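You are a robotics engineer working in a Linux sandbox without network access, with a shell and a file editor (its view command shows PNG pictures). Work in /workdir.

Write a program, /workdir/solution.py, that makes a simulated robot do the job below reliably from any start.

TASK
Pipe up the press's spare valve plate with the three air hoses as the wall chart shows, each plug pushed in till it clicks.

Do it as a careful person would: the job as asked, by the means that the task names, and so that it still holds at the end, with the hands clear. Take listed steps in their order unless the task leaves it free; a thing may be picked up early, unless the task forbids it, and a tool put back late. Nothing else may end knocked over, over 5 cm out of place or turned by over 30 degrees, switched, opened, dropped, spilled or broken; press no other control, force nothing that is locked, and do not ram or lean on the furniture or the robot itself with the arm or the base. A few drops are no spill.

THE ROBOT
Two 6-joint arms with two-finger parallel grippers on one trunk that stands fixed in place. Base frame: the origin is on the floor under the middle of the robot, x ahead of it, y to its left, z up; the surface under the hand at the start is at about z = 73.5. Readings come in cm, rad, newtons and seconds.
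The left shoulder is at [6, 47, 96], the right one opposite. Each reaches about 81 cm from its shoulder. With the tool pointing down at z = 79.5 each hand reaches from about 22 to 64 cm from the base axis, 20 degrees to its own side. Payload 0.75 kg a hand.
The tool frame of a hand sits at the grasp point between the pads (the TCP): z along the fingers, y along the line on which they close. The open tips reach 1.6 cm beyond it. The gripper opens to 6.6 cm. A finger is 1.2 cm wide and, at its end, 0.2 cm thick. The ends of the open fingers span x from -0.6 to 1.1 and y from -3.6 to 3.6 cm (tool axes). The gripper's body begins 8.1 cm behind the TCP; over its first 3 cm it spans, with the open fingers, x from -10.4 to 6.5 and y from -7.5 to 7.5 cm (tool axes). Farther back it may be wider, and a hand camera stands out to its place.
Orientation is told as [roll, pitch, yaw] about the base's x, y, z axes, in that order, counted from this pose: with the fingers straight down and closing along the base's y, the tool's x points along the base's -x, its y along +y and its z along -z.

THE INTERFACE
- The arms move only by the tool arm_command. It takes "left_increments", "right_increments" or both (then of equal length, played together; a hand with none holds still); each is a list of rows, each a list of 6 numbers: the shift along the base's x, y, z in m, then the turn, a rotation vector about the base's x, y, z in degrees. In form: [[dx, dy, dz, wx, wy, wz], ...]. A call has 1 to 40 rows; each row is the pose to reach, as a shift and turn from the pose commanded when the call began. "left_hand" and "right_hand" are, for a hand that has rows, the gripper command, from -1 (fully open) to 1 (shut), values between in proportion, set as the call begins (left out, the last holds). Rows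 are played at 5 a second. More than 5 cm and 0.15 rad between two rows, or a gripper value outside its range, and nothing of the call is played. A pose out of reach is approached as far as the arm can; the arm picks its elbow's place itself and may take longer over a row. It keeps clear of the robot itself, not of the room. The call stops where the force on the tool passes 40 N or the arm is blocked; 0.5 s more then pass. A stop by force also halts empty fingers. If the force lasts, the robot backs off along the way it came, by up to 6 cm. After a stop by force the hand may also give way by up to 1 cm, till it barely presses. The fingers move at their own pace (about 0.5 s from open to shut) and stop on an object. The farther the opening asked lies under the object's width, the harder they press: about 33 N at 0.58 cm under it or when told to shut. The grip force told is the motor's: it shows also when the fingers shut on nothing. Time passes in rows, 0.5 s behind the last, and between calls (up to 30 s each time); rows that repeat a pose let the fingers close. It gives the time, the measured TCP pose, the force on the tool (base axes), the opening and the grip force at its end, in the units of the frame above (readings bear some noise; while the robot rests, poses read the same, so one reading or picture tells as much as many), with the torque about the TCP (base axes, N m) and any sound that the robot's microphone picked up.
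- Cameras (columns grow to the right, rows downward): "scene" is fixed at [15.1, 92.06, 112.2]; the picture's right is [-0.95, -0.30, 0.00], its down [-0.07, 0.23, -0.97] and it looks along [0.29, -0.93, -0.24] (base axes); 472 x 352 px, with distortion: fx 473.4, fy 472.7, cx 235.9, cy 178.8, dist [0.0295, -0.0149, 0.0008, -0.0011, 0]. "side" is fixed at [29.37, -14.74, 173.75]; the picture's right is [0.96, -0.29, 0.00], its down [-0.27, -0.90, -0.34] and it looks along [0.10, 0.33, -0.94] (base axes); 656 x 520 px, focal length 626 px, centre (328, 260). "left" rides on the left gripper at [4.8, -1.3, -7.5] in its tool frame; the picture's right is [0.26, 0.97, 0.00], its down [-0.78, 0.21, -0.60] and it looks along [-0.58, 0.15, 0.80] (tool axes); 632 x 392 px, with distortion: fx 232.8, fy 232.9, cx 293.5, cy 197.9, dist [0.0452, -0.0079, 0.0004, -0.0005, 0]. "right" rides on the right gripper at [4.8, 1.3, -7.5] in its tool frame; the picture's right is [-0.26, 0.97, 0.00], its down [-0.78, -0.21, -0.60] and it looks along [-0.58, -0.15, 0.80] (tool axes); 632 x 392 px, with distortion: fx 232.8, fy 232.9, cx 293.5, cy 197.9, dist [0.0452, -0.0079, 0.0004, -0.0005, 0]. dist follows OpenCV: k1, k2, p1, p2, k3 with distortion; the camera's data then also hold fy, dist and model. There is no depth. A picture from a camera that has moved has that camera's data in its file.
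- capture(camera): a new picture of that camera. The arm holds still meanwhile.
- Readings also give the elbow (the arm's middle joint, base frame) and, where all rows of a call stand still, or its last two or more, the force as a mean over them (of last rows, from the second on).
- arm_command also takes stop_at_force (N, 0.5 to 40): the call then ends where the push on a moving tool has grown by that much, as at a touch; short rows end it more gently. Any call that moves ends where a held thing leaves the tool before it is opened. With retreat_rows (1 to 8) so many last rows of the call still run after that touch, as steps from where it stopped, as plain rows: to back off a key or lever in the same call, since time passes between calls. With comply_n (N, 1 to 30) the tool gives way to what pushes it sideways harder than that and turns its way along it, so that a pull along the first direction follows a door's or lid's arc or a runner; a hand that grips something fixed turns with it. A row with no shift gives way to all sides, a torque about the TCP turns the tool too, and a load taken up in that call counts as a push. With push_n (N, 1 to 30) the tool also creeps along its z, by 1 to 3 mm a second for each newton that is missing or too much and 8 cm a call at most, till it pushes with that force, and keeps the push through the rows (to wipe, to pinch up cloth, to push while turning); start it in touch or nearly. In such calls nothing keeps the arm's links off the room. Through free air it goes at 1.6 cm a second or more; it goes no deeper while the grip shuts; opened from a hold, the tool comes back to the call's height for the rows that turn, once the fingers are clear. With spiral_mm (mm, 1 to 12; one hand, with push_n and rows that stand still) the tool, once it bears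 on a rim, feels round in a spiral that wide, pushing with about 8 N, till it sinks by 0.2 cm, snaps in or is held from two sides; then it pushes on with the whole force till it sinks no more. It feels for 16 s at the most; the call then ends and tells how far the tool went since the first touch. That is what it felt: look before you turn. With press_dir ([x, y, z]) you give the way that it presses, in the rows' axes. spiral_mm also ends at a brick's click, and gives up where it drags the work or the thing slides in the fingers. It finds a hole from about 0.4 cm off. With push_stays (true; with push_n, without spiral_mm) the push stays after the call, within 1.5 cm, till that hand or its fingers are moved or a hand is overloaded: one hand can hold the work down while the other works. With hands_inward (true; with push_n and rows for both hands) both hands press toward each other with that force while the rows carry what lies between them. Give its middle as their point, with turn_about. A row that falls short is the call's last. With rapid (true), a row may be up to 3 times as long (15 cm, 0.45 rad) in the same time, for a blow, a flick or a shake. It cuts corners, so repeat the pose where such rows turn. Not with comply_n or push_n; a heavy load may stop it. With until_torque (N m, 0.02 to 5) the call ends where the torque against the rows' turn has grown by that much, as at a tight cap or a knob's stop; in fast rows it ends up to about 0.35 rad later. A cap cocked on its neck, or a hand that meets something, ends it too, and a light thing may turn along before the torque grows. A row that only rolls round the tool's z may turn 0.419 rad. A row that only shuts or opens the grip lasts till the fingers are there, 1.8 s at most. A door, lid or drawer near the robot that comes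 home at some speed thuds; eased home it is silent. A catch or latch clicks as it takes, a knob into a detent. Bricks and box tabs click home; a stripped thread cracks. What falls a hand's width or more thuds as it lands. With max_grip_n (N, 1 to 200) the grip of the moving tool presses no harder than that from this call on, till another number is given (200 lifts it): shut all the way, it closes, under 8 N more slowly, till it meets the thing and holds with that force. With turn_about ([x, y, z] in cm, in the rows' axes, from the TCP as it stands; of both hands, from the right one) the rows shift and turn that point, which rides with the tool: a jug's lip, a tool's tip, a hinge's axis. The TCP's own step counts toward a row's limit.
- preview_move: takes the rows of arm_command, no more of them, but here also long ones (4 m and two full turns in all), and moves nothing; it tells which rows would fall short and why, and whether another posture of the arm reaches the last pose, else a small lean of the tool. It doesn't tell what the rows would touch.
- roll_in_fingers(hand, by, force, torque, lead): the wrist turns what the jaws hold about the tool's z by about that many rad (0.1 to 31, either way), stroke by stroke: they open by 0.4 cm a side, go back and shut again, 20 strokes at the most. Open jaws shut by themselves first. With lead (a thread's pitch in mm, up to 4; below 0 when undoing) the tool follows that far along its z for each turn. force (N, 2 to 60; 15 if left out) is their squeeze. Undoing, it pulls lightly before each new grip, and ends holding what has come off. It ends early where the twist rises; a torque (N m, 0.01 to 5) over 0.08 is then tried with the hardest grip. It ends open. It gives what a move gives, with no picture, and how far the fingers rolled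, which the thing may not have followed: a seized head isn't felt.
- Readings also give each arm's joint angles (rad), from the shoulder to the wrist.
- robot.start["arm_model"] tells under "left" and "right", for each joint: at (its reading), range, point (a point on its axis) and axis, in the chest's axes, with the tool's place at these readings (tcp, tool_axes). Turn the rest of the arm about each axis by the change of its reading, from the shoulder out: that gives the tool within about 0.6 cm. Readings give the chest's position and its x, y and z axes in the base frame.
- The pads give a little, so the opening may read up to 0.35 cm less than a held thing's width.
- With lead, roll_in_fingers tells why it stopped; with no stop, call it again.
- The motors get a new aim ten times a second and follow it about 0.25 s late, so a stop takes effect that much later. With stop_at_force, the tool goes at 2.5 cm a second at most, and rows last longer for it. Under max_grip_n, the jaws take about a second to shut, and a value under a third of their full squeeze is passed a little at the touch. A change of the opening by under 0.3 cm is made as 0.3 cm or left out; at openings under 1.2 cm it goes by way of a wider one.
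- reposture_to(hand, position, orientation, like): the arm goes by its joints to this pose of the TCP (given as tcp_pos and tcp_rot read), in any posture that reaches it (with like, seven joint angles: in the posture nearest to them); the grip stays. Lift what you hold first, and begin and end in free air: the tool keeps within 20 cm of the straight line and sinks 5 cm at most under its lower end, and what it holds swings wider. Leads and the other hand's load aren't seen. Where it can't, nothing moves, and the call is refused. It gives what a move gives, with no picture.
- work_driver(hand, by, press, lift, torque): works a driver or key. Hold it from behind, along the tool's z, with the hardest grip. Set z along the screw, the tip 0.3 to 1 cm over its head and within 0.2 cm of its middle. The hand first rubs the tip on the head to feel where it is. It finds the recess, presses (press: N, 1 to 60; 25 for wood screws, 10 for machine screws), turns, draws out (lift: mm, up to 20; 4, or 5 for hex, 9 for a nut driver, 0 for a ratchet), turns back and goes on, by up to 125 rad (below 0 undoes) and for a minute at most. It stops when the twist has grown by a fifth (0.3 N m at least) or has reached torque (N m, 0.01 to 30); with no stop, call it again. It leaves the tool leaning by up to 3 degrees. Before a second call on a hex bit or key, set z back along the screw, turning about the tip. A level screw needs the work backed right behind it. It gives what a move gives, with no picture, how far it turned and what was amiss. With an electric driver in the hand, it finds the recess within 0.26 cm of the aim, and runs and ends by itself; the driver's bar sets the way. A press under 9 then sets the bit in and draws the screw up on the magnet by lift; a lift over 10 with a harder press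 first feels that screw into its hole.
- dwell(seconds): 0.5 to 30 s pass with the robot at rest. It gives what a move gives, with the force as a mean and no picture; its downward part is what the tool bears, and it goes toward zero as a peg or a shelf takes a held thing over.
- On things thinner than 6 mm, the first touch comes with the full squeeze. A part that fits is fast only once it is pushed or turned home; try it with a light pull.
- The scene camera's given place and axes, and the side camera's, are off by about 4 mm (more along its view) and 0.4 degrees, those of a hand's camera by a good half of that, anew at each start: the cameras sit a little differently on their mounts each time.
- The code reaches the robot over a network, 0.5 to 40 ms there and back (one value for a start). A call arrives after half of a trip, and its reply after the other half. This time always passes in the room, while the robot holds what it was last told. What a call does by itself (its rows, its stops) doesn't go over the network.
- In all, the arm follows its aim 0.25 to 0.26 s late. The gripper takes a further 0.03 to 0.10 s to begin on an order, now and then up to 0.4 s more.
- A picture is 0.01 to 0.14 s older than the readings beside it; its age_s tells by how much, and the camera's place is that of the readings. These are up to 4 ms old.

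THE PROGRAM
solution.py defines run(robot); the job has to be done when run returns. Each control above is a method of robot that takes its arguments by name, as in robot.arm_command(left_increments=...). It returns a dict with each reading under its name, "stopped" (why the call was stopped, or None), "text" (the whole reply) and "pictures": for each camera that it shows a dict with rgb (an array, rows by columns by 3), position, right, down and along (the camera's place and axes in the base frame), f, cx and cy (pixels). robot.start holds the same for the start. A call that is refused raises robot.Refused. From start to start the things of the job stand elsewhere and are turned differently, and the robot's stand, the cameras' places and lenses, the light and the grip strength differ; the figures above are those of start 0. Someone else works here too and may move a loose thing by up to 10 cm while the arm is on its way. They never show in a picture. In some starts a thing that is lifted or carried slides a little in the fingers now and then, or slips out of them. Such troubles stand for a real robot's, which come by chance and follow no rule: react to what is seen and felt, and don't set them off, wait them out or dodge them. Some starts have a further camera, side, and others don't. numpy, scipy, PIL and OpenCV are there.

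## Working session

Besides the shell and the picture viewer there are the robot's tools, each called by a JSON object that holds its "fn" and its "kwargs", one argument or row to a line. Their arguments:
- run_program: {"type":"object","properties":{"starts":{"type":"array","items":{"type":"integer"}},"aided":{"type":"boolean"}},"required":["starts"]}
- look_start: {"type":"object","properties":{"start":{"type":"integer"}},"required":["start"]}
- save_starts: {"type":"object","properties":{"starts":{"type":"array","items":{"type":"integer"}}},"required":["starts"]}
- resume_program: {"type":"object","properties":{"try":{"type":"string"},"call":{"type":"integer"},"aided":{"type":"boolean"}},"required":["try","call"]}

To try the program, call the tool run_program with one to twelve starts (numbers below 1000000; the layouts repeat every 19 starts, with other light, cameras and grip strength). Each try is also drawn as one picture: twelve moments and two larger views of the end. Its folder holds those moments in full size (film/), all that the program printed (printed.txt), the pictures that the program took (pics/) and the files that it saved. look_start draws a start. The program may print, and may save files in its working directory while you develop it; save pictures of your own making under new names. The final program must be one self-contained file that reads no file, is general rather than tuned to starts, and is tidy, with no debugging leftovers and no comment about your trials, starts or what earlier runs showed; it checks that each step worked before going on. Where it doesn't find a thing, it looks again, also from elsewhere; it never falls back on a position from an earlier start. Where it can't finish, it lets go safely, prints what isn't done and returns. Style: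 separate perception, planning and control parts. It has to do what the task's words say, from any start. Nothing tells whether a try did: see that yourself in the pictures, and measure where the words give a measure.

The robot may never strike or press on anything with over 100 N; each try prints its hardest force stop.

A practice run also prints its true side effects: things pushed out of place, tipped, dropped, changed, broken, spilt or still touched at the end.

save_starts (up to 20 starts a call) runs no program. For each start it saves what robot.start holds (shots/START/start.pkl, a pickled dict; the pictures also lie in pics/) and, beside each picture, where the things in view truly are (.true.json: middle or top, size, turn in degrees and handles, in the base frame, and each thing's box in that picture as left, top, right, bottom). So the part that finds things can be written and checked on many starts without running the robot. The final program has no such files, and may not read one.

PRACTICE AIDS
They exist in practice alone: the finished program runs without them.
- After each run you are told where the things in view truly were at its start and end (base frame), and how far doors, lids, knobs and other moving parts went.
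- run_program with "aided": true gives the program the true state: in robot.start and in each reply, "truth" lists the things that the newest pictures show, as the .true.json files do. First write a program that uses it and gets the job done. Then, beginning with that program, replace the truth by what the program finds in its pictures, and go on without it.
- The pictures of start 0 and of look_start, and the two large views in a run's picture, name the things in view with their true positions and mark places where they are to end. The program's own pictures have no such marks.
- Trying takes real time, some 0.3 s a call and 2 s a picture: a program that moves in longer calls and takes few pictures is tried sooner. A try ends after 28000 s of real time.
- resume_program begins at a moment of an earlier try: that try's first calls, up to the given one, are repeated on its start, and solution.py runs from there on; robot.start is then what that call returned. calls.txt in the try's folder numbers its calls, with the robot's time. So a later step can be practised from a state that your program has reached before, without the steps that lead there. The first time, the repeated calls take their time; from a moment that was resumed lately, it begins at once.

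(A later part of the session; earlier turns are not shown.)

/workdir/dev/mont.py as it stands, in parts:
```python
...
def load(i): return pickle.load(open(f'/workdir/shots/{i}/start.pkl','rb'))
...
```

View /workdir/v/m_side_0.png

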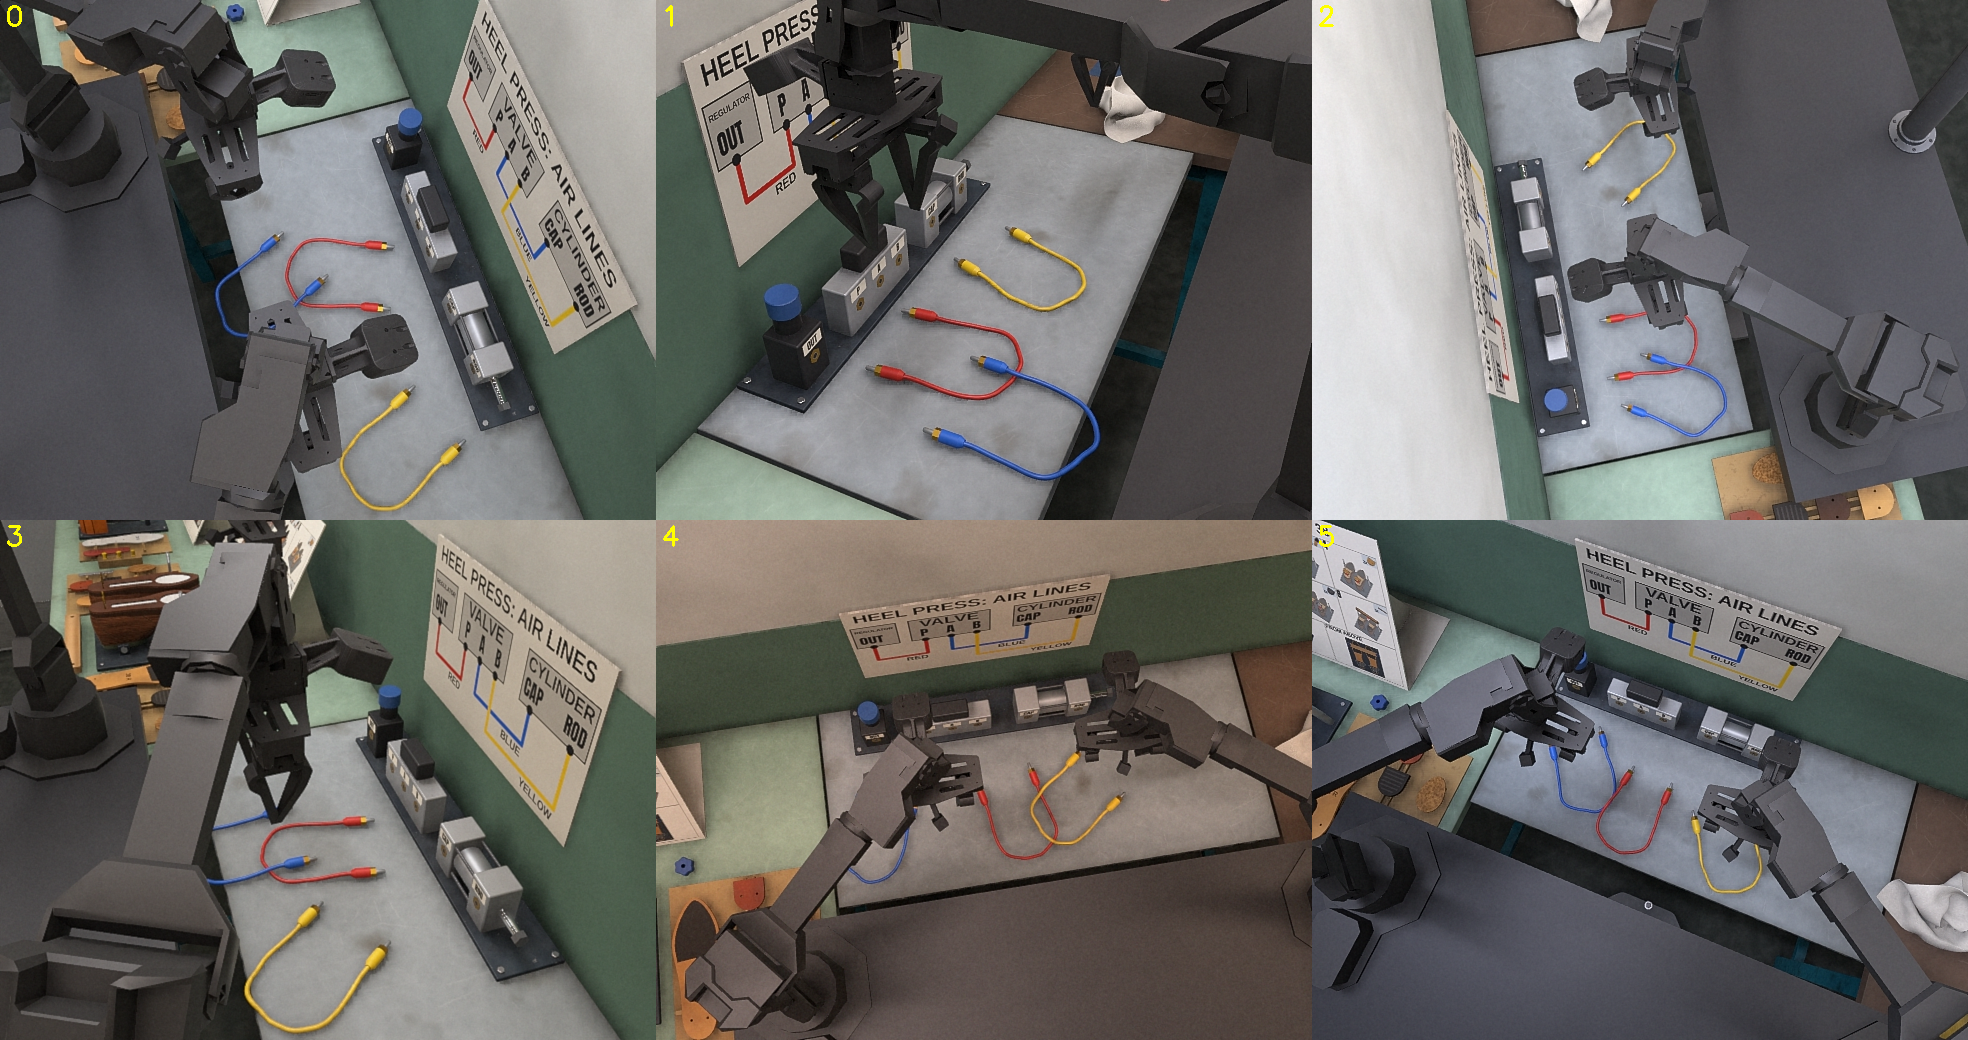

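View /workdir/v/m_left_0.png

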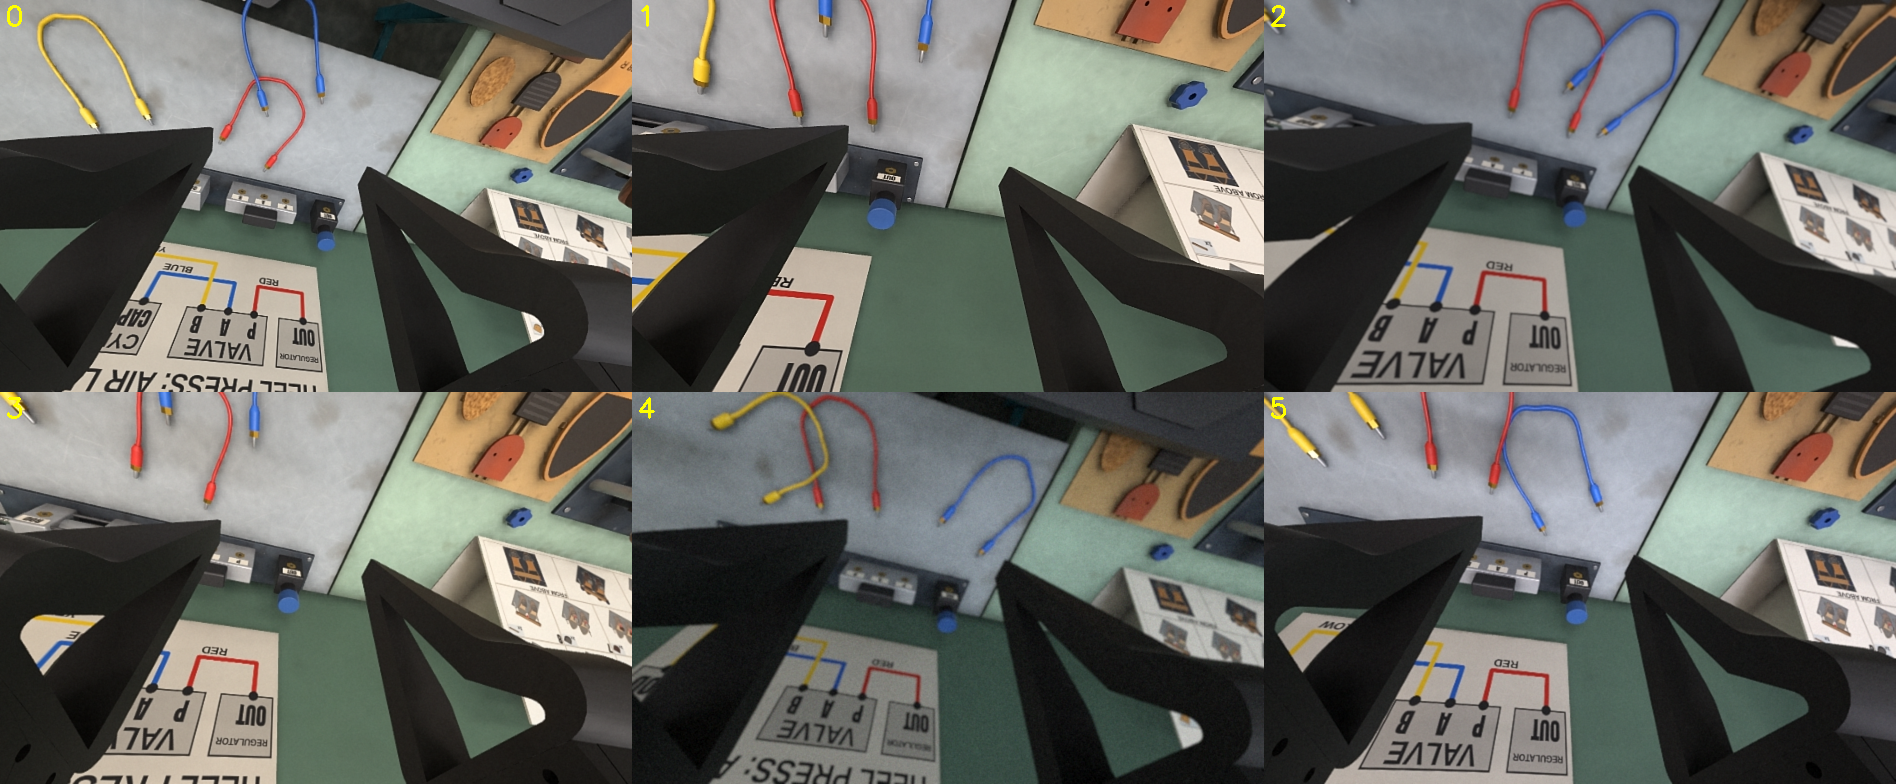

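View /workdir/v/m_scene_0.png

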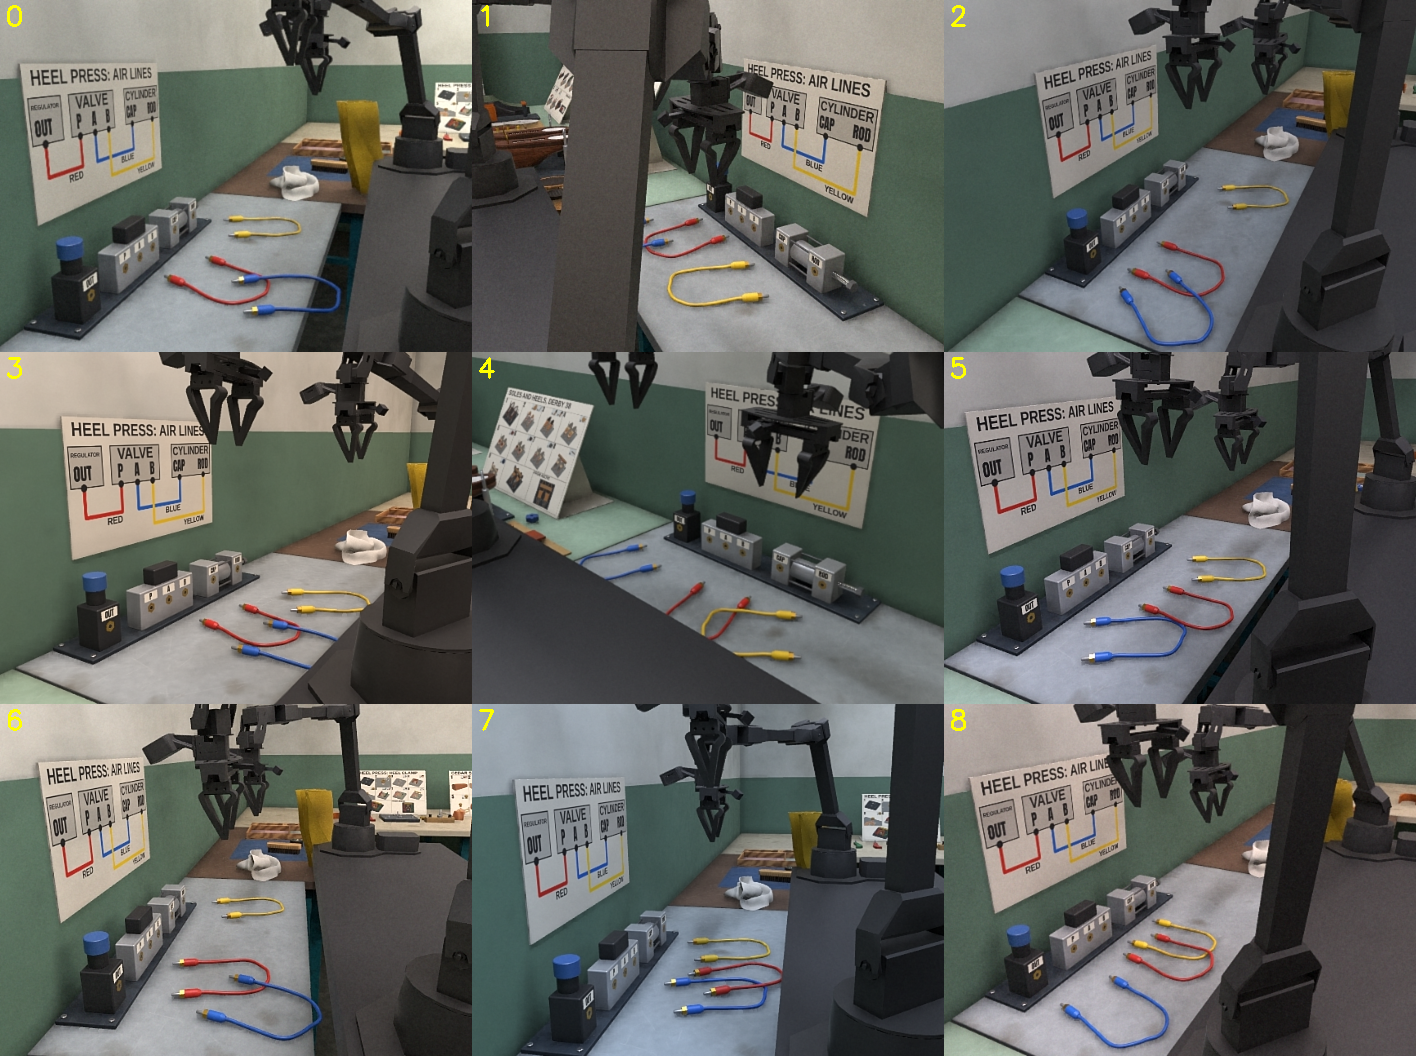

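View /workdir/v/m_scene_1.png

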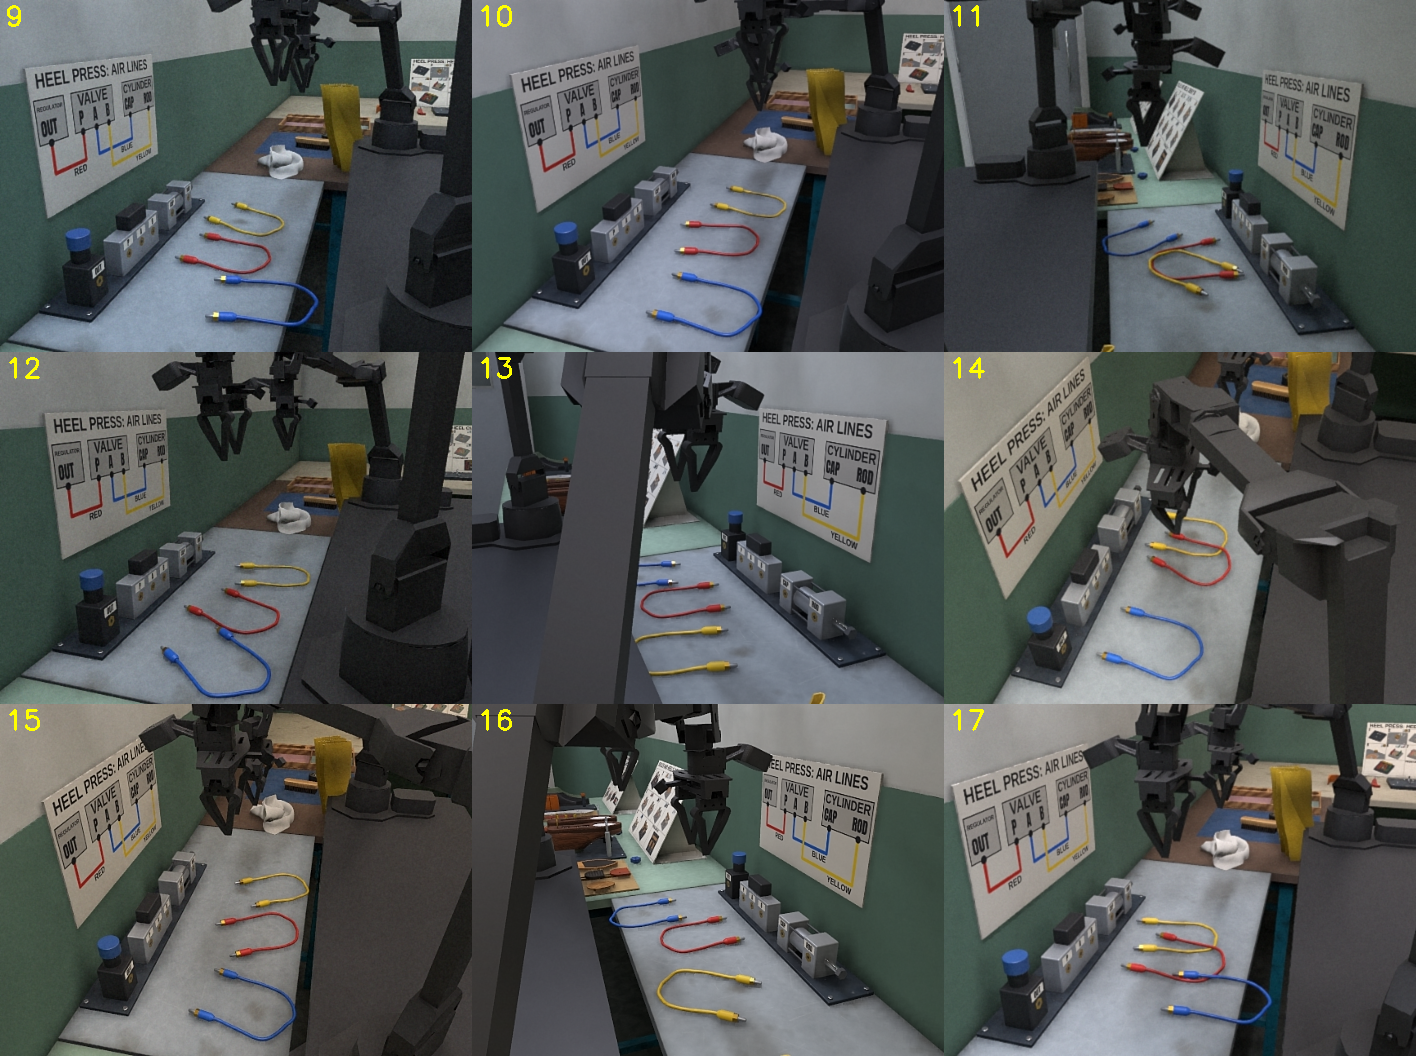

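```bash
cd /workdir; cat > dev/lay.py <<'E'
import json,glob,numpy as np,cv2
tiles=[]
for i in range(19):
    th={}
    for f in glob.glob(f'/workdir/shots/{i}/pics/*.true.json'):
        for t in json.load(open(f))['things']:
            th[(t['name'],tuple(t['centre']))]=t
    print(i,' | '.join(f"{t['name'][0]} {t['centre']} {t['yaw']:.0f} {t['tilt']}" for k,t in sorted(th.items()) if 'plug' in t['name']), set(t['name'] for t in th.values() if 'hose' not in t['name']) or '')
E
python3 dev/lay.py; python3 -c "
import cv2,pickle
s=pickle.load(open('/workdir/shots/1/start.pkl','rb'))
im=s['pictures']['side']['rgb'][:,:,::-1]
cv2.imwrite('/workdir/v/a.png',cv2.resize(im[140:480,50:450],None,fx=3.5,fy=3.5,interpolation=cv2.INTER_CUBIC))
"
```

```text
0 b [32.0, 26.7, 74.2] -64 90 | b [37.1, 17.0, 74.3] -62 87 | r [45.2, 10.4, 74.2] -112 90 | r [49.3, 20.6, 74.2] -112 90 | y [44.8, -4.5, 74.2] -65 90 | y [49.4, -14.5, 74.2] -65 90 
1 b [38.0, 20.7, 74.3] -94 87 | b [38.2, 32.8, 74.2] -90 90 | r [49.0, 27.0, 74.2] -84 90 | r [50.1, 16.1, 74.2] -84 90 | y [44.9, -6.1, 74.2] -110 90 | y [48.7, 4.2, 74.2] -110 90 {'cork filler', 'chestnut lift', 'ribbed heel tip'}
2 b [35.7, 31.0, 74.3] -119 86 | b [41.1, 39.6, 74.2] -122 90 | r [41.8, 22.2, 74.2] -93 90 | r [42.3, 33.2, 74.2] -93 90 | y [33.6, -1.0, 74.2] -55 90 | y [39.9, -10.0, 74.2] -55 90 
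3 b [36.1, 30.3, 74.2] -83 90 | b [36.7, 18.4, 74.3] -88 87 | r [45.4, 13.5, 74.2] -102 90 | r [47.7, 24.3, 74.2] -102 90 | y [35.5, 8.7, 74.2] -54 90 | y [41.9, -0.2, 74.2] -54 90 {'cork filler'}
4 b [36.6, 26.0, 74.2] -114 90 | b [41.0, 36.1, 74.2] -114 90 | r [37.8, 12.4, 74.2] -78 90 | r [40.0, 1.8, 74.2] -79 90 | y [32.1, -13.4, 74.2] -145 90 | y [42.2, -7.2, 74.3] -141 87 
5 b [42.0, 31.0, 74.2] -53 90 | b [48.6, 22.1, 74.2] -53 90 | r [42.1, 4.5, 74.2] -91 90 | r [42.7, 13.7, 74.3] -100 87 | y [38.6, -2.9, 74.2] -58 90 | y [44.5, -12.2, 74.2] -58 90 {'cork filler'}
6 b [32.6, 20.2, 74.3] -110 87 | b [35.9, 31.5, 74.2] -105 90 | r [41.2, 26.1, 74.2] -75 90 | r [44.1, 15.5, 74.2] -75 90 | y [38.8, -9.8, 74.2] -67 90 | y [43.2, -19.9, 74.2] -67 90 {'cork filler'}
7 b [33.0, 20.8, 74.2] -67 90 | b [37.5, 10.8, 74.2] -67 90 | r [29.5, 13.2, 74.3] -62 87 | r [34.3, 5.4, 74.2] -54 90 | y [34.4, -1.6, 74.2] -69 90 | y [38.3, -11.8, 74.2] -69 90 
8 b [39.9, 26.8, 74.2] -104 90 | b [42.5, 37.5, 74.2] -104 90 | r [41.1, 8.9, 74.3] -95 89 | r [42.1, 18.6, 74.2] -100 90 | y [44.1, 13.6, 74.2] -88 90 | y [44.4, 2.6, 74.2] -88 90 
9 b [35.1, 35.0, 74.2] -79 90 | b [37.2, 24.2, 74.2] -79 90 | r [46.1, 8.1, 74.2] -96 90 | r [47.3, 19.0, 74.2] -96 90 | y [44.5, -10.9, 74.2] -111 90 | y [48.5, -0.6, 74.2] -112 90 
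10 b [40.3, 27.6, 74.2] -90 90 | b [40.3, 38.6, 74.2] -90 90 | r [43.2, 19.4, 74.2] -74 90 | r [46.2, 8.8, 74.2] -74 90 | y [41.6, -13.1, 74.2] -95 90 | y [42.6, -2.1, 74.2] -95 90 
11 b [30.0, 29.5, 74.2] -58 90 | b [35.8, 20.2, 74.2] -58 90 | r [43.7, 16.5, 74.2] -77 90 | r [44.2, 1.0, 74.2] -100 90 | y [36.3, -3.3, 74.2] -140 90 | y [45.0, 3.4, 74.2] -140 90 
12 b [33.4, 28.0, 74.2] -125 90 | b [39.7, 36.9, 74.2] -125 90 | r [37.5, 11.4, 74.2] -114 90 | r [41.9, 21.4, 74.2] -114 90 | y [35.4, 5.9, 74.2] -73 90 | y [38.7, -4.6, 74.2] -73 90 
13 b [32.8, 27.7, 74.2] -111 90 | b [36.8, 38.0, 74.2] -111 90 | r [38.9, 11.9, 74.2] -100 90 | r [40.9, 22.8, 74.2] -100 90 | y [31.9, -6.2, 74.2] -106 90 | y [35.0, 4.3, 74.2] -106 90 
14 b [43.1, 12.4, 74.2] -93 90 | b [43.7, 23.4, 74.2] -93 90 | r [41.0, -11.0, 74.3] -100 89 | r [42.7, -2.0, 74.2] -110 90 | y [44.2, -6.4, 74.2] -88 90 | y [44.6, -17.4, 74.2] -88 90 {'cork filler'}
15 b [34.6, 22.4, 74.2] -101 90 | b [36.6, 33.2, 74.2] -101 90 | r [32.7, 16.2, 74.2] -60 90 | r [38.3, 6.7, 74.2] -59 90 | y [31.5, -2.0, 74.2] -57 90 | y [37.5, -11.2, 74.2] -57 90 
16 b [38.7, 22.8, 74.2] -92 90 | b [39.1, 33.8, 74.2] -92 90 | r [47.8, 8.0, 74.2] -91 90 | r [47.9, 19.0, 74.2] -91 90 | y [37.2, -15.6, 74.2] -130 90 | y [44.3, -7.1, 74.2] -130 90 
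17 b [35.6, 27.5, 74.2] -83 90 | b [36.4, 17.3, 74.3] -82 87 | r [44.0, 4.8, 74.3] -102 88 | r [46.7, 17.5, 74.2] -91 90 | y [46.8, 10.5, 74.2] -77 90 | y [50.0, -0.6, 74.2] -80 90 {'cork filler'}
18 b [39.4, 14.7, 74.3] -84 87 | b [39.7, 24.1, 74.2] -90 90 | r [41.6, 5.0, 74.2] -123 90 | r [47.7, 14.2, 74.2] -124 90 | y [45.5, -1.6, 74.2] -81 90 | y [47.3, -12.5, 74.2] -81 90 
```

View /workdir/v/a.png

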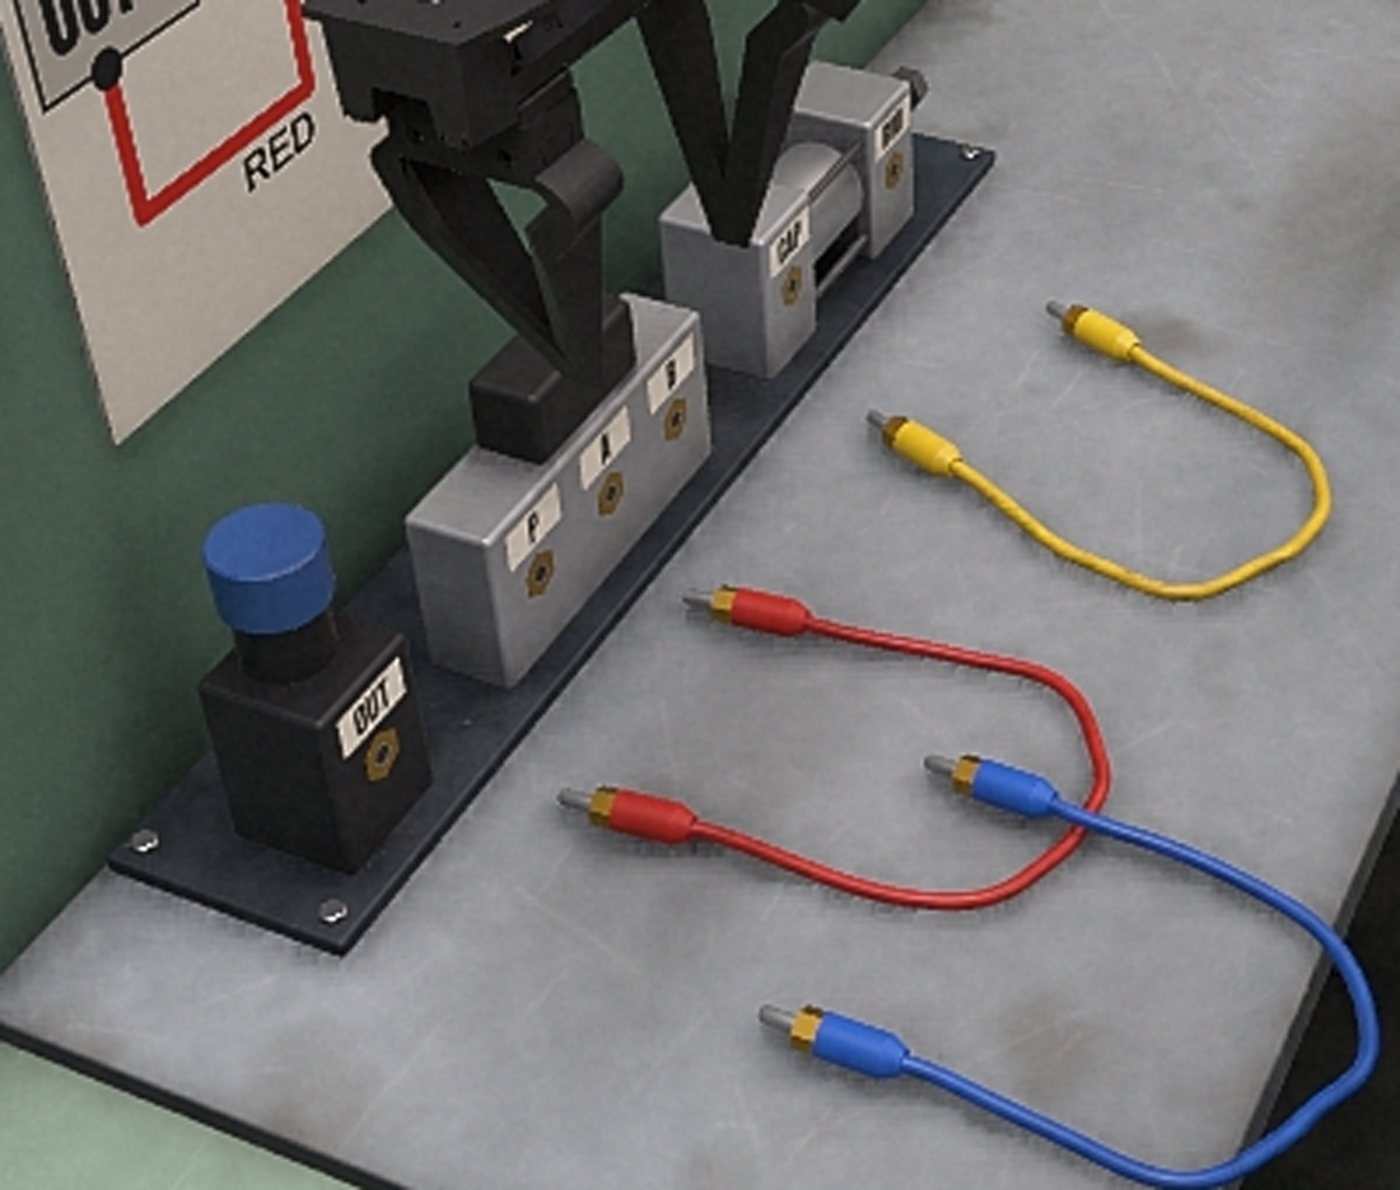

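```bash
cd /workdir; cat > dev/common.py <<'E'
import pickle,cv2,json,numpy as np
np.set_printoptions(precision=2,suppress=True,linewidth=170)
def load(i): return pickle.load(open(f'/workdir/shots/{i}/start.pkl','rb'))
def KD(p):
    K=np.array([[p['f'],0,p['cx']],[0,p.get('fy',p['f']),p['cy']],[0,0,1.]])
    d=p.get('dist'); d=np.zeros(5) if d is None else np.array(d,float)
    return K,d
def Rm(p):
    R=np.array([p['right'],p['down'],p['along']],float).T
    u,s,v=np.linalg.svd(R); return u@v
def proj(p,X):
    K,d=KD(p); Xc=(np.atleast_2d(X)-np.array(p['position']))@Rm(p)
    return cv2.projectPoints(Xc,np.zeros(3),np.zeros(3),K,d)[0].reshape(-1,2)
def rays(p,uv):
    K,d=KD(p); n=cv2.undistortPoints(np.array(uv,float).reshape(-1,1,2),K,d).reshape(-1,2)
    r=np.c_[n,np.ones(len(n))]@Rm(p).T; return r/np.linalg.norm(r,axis=1)[:,None]
def onz(p,uv,z):
    r=rays(p,uv); o=np.array(p['position']); return o+r*((z-o[2])/r[:,2])[:,None]
def topview(p,z,x0=15,x1=75,y0=-35,y1=50,s=8):
    xs=np.arange(x1,x0,-1/s); ys=np.arange(y1,y0,-1/s)
    X,Y=np.meshgrid(xs,ys,indexing='ij')
    uv=proj(p,np.c_[X.ravel(),Y.ravel(),np.full(X.size,z)]).reshape(*X.shape,2).astype(np.float32)
    return cv2.remap(p['rgb'][:,:,::-1].copy(),uv[...,0],uv[...,1],cv2.INTER_CUBIC)
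E
cat > dev/t1.py <<'E'
from common import *
s=load(1); p=s['pictures']['side']
def px(x,y): return (50+(x+.5)/3.5-.5,140+(y+.5)/3.5-.5)
print('plate corners',onz(p,[px(108,856),px(345,941),px(995,150)],74.1))
print('feet',onz(p,[px(355,872),px(432,782),px(237,833),px(508,688),px(712,450),px(428,658),px(768,378),px(816,328),px(872,260),px(914,212)],74.1))
T=[]
for i in [0,4,5,8,9,10,14,15,17]:
    t=topview(load(i)['pictures']['side'],74.1,s=7); cv2.putText(t,str(i),(5,25),0,0.9,(0,255,255),2)
    for x in range(20,75,10): cv2.line(t,(0,(75-x)*7),(12,(75-x)*7),(0,255,255),1); cv2.putText(t,str(x),(14,(75-x)*7+4),0,0.4,(0,255,255),1)
    for y in range(-30,50,10): cv2.line(t,((50-y)*7,0),((50-y)*7,12),(0,255,255),1); cv2.putText(t,str(y),((50-y)*7-8,24),0,0.4,(0,255,255),1)
    T.append(t)
cv2.imwrite('../v/a.png',np.vstack([np.hstack(T[j:j+3]) for j in (0,3,6)]))
E
cd dev; python3 t1.py
```

```text
plate corners [[ 64.14  35.77  74.1 ]
 [ 54.59  35.61  74.1 ]
 [ 54.83 -18.34  74.1 ]]
feet [[ 56.04  32.97  74.1 ]
 [ 56.02  28.38  74.1 ]
 [ 60.78  33.13  74.1 ]
 [ 56.15  23.25  74.1 ]
 [ 56.08   7.86  74.1 ]
 [ 59.72  23.09  74.1 ]
 [ 56.28   2.54  74.1 ]
 [ 56.07  -1.56  74.1 ]
 [ 56.14  -7.34  74.1 ]
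 [ 56.08 -11.75  74.1 ]]
```

View /workdir/v/a.png

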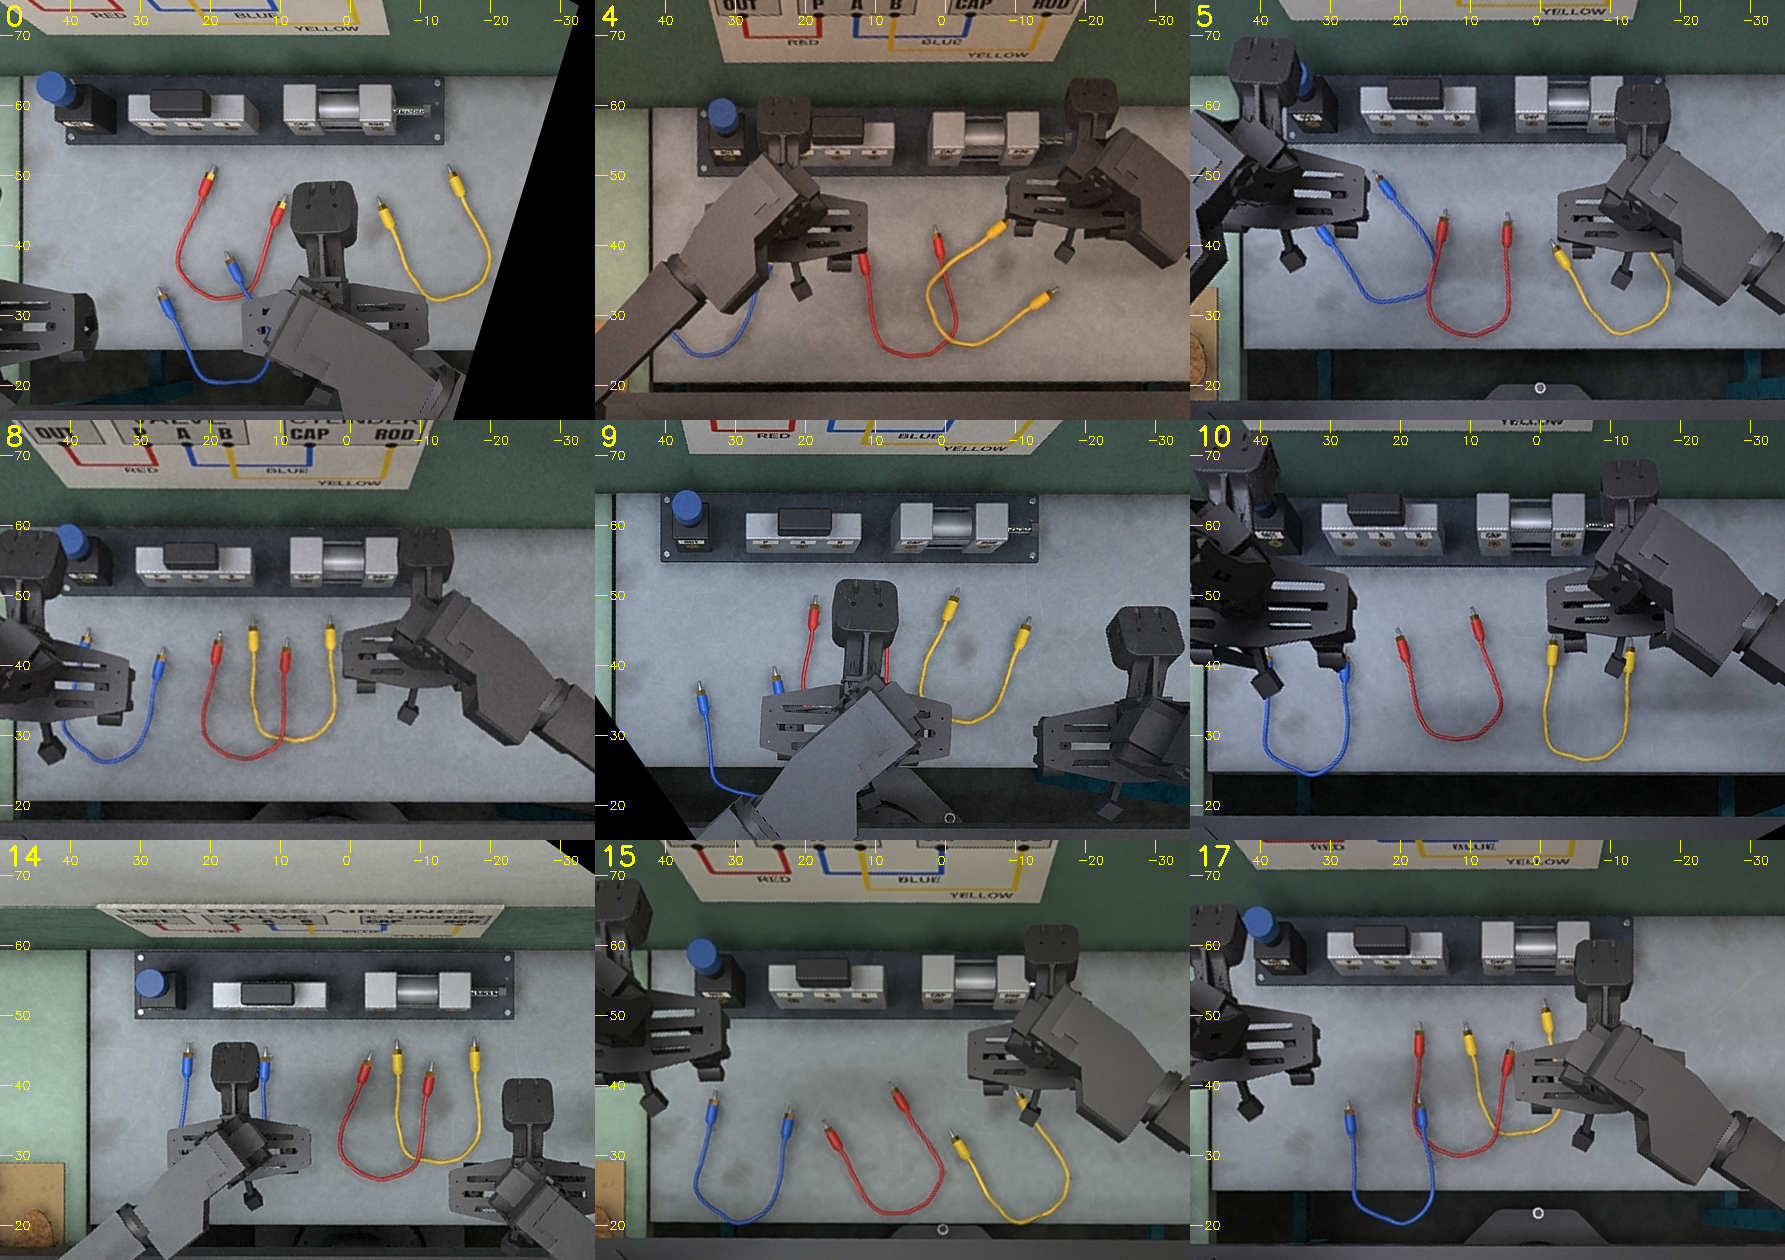

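```bash
cd /workdir; cat > dev/base0.py <<'E'
import numpy as np, pickle, cv2
from scipy.spatial.transform import Rotation as Rot
np.set_printoptions(precision=2,suppress=True,linewidth=170)
R0=np.diag([-1.,1,-1])
def rotof(rpy): return Rot.from_euler('xyz',rpy).as_matrix()@R0
def ori(heading=0,tilt=0,roll=0):
    return Rot.from_euler('z',heading,degrees=True).as_matrix()@Rot.from_euler('x',roll,degrees=True).as_matrix()@Rot.from_euler('y',-tilt,degrees=True).as_matrix()@R0
class Bot:
    def __init__(s,robot): s.r=robot; s.last=robot.start; s.log=[]
    def pose(s,h): return np.array(s.last[h+'_tcp_pos'],float),rotof(s.last[h+'_tcp_rot'])
    def cmd(s,h,rows,**k):
        if 'grip' in k:
            g=k.pop('grip')
            if g is not None: k[h+'_hand']=g
        s.last=s.r.arm_command(**{h+'_increments':[list(map(float,r)) for r in rows]},**k); s.log.append(('cmd',h,rows,k,s.last)); return s.last
    def rel(s,h,d,w=(0,0,0),step=3.,ast=0.1,hold=1,**k):
        d=np.array(d,float);w=np.array(w,float)
        n=max(1,int(np.ceil(max(np.linalg.norm(d)/step,np.linalg.norm(w)/ast))))
        rows=[np.r_[d/100,np.degrees(w)]*min(1,(i+1)/n) for i in range(n+hold)]
        return s.cmd(h,rows,**k)
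    def goto(s,h,p,R,it=1,**k):
        for i in range(it):
            p0,Rc=s.pose(h)
            s.rel(h,np.array(p)-p0,Rot.from_matrix(R@Rc.T).as_rotvec(),**k)
            s.show(h,p,R)
    def show(s,h,p=None,R=None):
        p0,Rc=s.pose(h); L=s.last
        print(h,'t',L['time_s'],p0,'err',None if p is None else p0-p,None if R is None else np.degrees(Rot.from_matrix(Rc@R.T).as_rotvec()),'F',L[h+'_force'],'w',L[h+'_width'],L[h+'_grip_force'],L['stopped'] or '')
    def cap(s,c):
        s.last=s.r.capture(camera=c); s.log.append(('cap',c,s.last)); return s.last['pictures'][c]
    def save(s): pickle.dump(s.log,open('log.pkl','wb'))
E
cat dev/base0.py > solution.py; cat >> solution.py <<'E'
def run(robot):
    b=Bot(robot)
    print([m for m in dir(robot) if not m.startswith('_')])
    b.goto('right',[32,-25,100],ori(0,20))
    print(b.last['text'], b.last.keys(), b.last['pictures'].keys())
    b.goto('left',[40,22,92],ori(0,20),it=2); b.cap('left'); print(b.last['text'])
    b.goto('left',[48,30,82],ori(0,35),it=2); b.cap('left')
    b.goto('left',[52,35.5,79],ori(0,35),it=2); b.cap('left')
    b.goto('left',[52,25.5,79],ori(0,45),it=2); b.cap('left')
    b.goto('left',[52,20.5,79],ori(0,55),it=2); b.cap('left'); b.cap('side'); b.cap('scene')
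    b.goto('left',[52,15.5,80],ori(0,45),it=2); b.cap('left')
    b.goto('left',[48,10.5,82],ori(0,45),it=2); b.cap('left')
    hd=-22; u=np.array([np.cos(np.radians(hd)),np.sin(np.radians(hd)),0]); c=np.array([49.3,20.6,74.25])-0.6*u
    R=ori(hd,35); g=c-R@np.array([0.2,0,1.0])
    b.goto('left',g+[0,0,5],R,it=2,grip=-0.3); b.cap('left')
    b.goto('left',g+[0,0,1.5],R,it=2); b.cap('left'); b.cap('scene')
    b.goto('left',g,R,it=1); b.cap('left');b.cap('scene')
    b.rel('left',[0,0,0],hold=4,grip=1); b.show('left'); b.cap('left')
    b.rel('left',[0,0,4]); b.show('left'); b.cap('left')
    b.goto('left',[49,25.5,79],ori(0,35),it=2); b.cap('left'); b.cap('side'); b.cap('scene')
    b.save()
E
```

```text
(no output)
```

{"fn": "run_program", "kwargs": {
  "starts": [0],
  "aided": true
}}

```text
start 0: the program crashed; ended at 6 s after 4 calls; force stops 0; side effects: none; picture: runs/002_start0/film.png
truly, at the start (base frame, cm): red air hose middle [38.1, 19.1, 73.9]; red hose plug middle [49.3, 20.6, 74.2], turned -112.0 degrees; red hose plug middle [45.2, 10.4, 74.2], turned -112.0 degrees; blue air hose middle [25.7, 17.4, 73.8]; blue hose plug middle [32.0, 26.7, 74.2], turned -64.0 degrees; blue hose plug middle [37.1, 17.0, 74.3], turned -62.0 degrees; yellow air hose middle [38.1, -13.6, 73.9]; yellow hose plug middle [44.8, -4.5, 74.2], turned -65.0 degrees; yellow hose plug middle [49.4, -14.5, 74.2], turned -65.0 degrees
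truly, at the end (base frame, cm): red air hose middle [38.1, 19.1, 73.9]; red hose plug middle [49.3, 20.6, 74.2], turned -112.0 degrees; red hose plug middle [45.2, 10.4, 74.2], turned -112.0 degrees; blue air hose middle [25.7, 17.4, 73.8]; blue hose plug middle [32.0, 26.7, 74.2], turned -64.0 degrees; blue hose plug middle [37.1, 17.0, 74.3], turned -62.0 degrees; yellow air hose middle [38.1, -13.6, 73.9]; yellow hose plug middle [44.8, -4.5, 74.2], turned -65.0 degrees; yellow hose plug middle [49.4, -14.5, 74.2], turned -65.0 degrees; white flannel cloth middle [40.6, -50.0, 75.7], its own corners [[40.2, -50.7, 73.6], [48.8, -59.7, 73.6], [40.6, -56.0, 79.6], [38.1, -36.5, 73.6]], 30% lying open; cork filler middle [23.5, 54.8, 75.1], turned 0.0 degrees
['Refused', 'start']
right t 2.4 [ 31.84 -24.89 100.21] err [-0.16  0.11  0.21] [-0.22  1.03  0.55] F [4.3, 6.3, 1.9] w 6.6 0.1 
time_s: 2.4
left_tcp_pos: [28.91, 20.56, 113.27]
left_tcp_rot: [0.007, 0.005, 0.0]
left_force: [0.0, -0.9, 1.5]
left_ft_torque: [0.04, 0.1, 0.03]
left_width: 6.6
left_grip_force: 0.0
left_joint angles: [0.857, 0.003, 0.0, 1.325, 0.0, 1.824, 0.855]
left_elbow: [9.98, 42.41, 126.01]
right_tcp_pos: [31.84, -24.89, 100.21]
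right_tcp_rot: [-0.004, -0.331, 0.011]
right_force: [4.3, 6.3, 1.9]
right_ft_torque: [-0.12, 0.19, -0.13]
right_width: 6.6
right_grip_force: 0.1
right_joint angles: [0.852, -0.185, 0.0, 2.007, -0.276, 1.112, 0.939]
right_elbow: [6.22, -46.7, 126.61]
right joints allow a turn about the tool's z of: [2.094, -4.014]
chest position: [0.01, -0.0, 96.01]
chest axes: [[1.0, 0.0, 0.0], [0.0, 1.0, 0.0], [0.0, 0.0, 1.0]] dict_keys(['stopped', 'text', 'time_s', 'left_tcp_pos', 'left_tcp_rot', 'left_force', 'left_ft_torque', 'left_width', 'left_grip_force', 'left_joint angles', 'left_elbow', 'right_tcp_pos', 'right_tcp_rot', 'right_force', 'right_ft_torque', 'right_width', 'right_grip_force', 'right_joint angles', 'right_elbow', "right joints allow a turn about the tool's z of", 'chest position', 'chest axes', 'truth', 'pictures']) dict_keys([])
left t 4.9 [40.11 22.17 92.57] err [0.11 0.17 0.57] [-0.49 -0.34 -0.64] F [0.5, -1.0, 3.9] w 6.6 0.0 
left t 5.8 [40.05 22.16 91.95] err [ 0.05  0.16 -0.05] [-0.27  0.    0.47] F [0.5, -0.5, 3.9] w 6.6 0.0 
taken
Traceback (most recent call last):
  File "solution.py", line 38, in run
    b.goto('left',[48,30,82],ori(0,35),it=2); b.cap('left')
    ~~~~~~^^^^^^^^^^^^^^^^^^^^^^^^^^^^^^^^^^
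  File "solution.py", line 23, in goto
    p0,Rc=s.pose(h)
          ~~~~~~^^^
  File "solution.py", line 10, in pose
    def pose(s,h): return np.array(s.last[h+'_tcp_pos'],float),rotof(s.last[h+'_tcp_rot'])
                                   ~~~~~~^^^^^^^^^^^^^^
KeyError: 'left_tcp_pos'
```

```bash
cd /workdir; for f in dev/base0.py solution.py; do python3 - $f <<'E'
import sys
t=open(sys.argv[1]).read()
t=t.replace("s.last=s.r.capture(camera=c); s.log.append(('cap',c,s.last)); return s.last['pictures'][c]","r=s.r.capture(camera=c); s.log.append(('cap',c,r,s.last)); return r['pictures'][c]")
open(sys.argv[1],'w').write(t)
E
done; sed -i "s/    print(b.last\['text'\], b.last.keys.*//; s/; print(b.last\['text'\])//" solution.py
```

```text
(no output)
```

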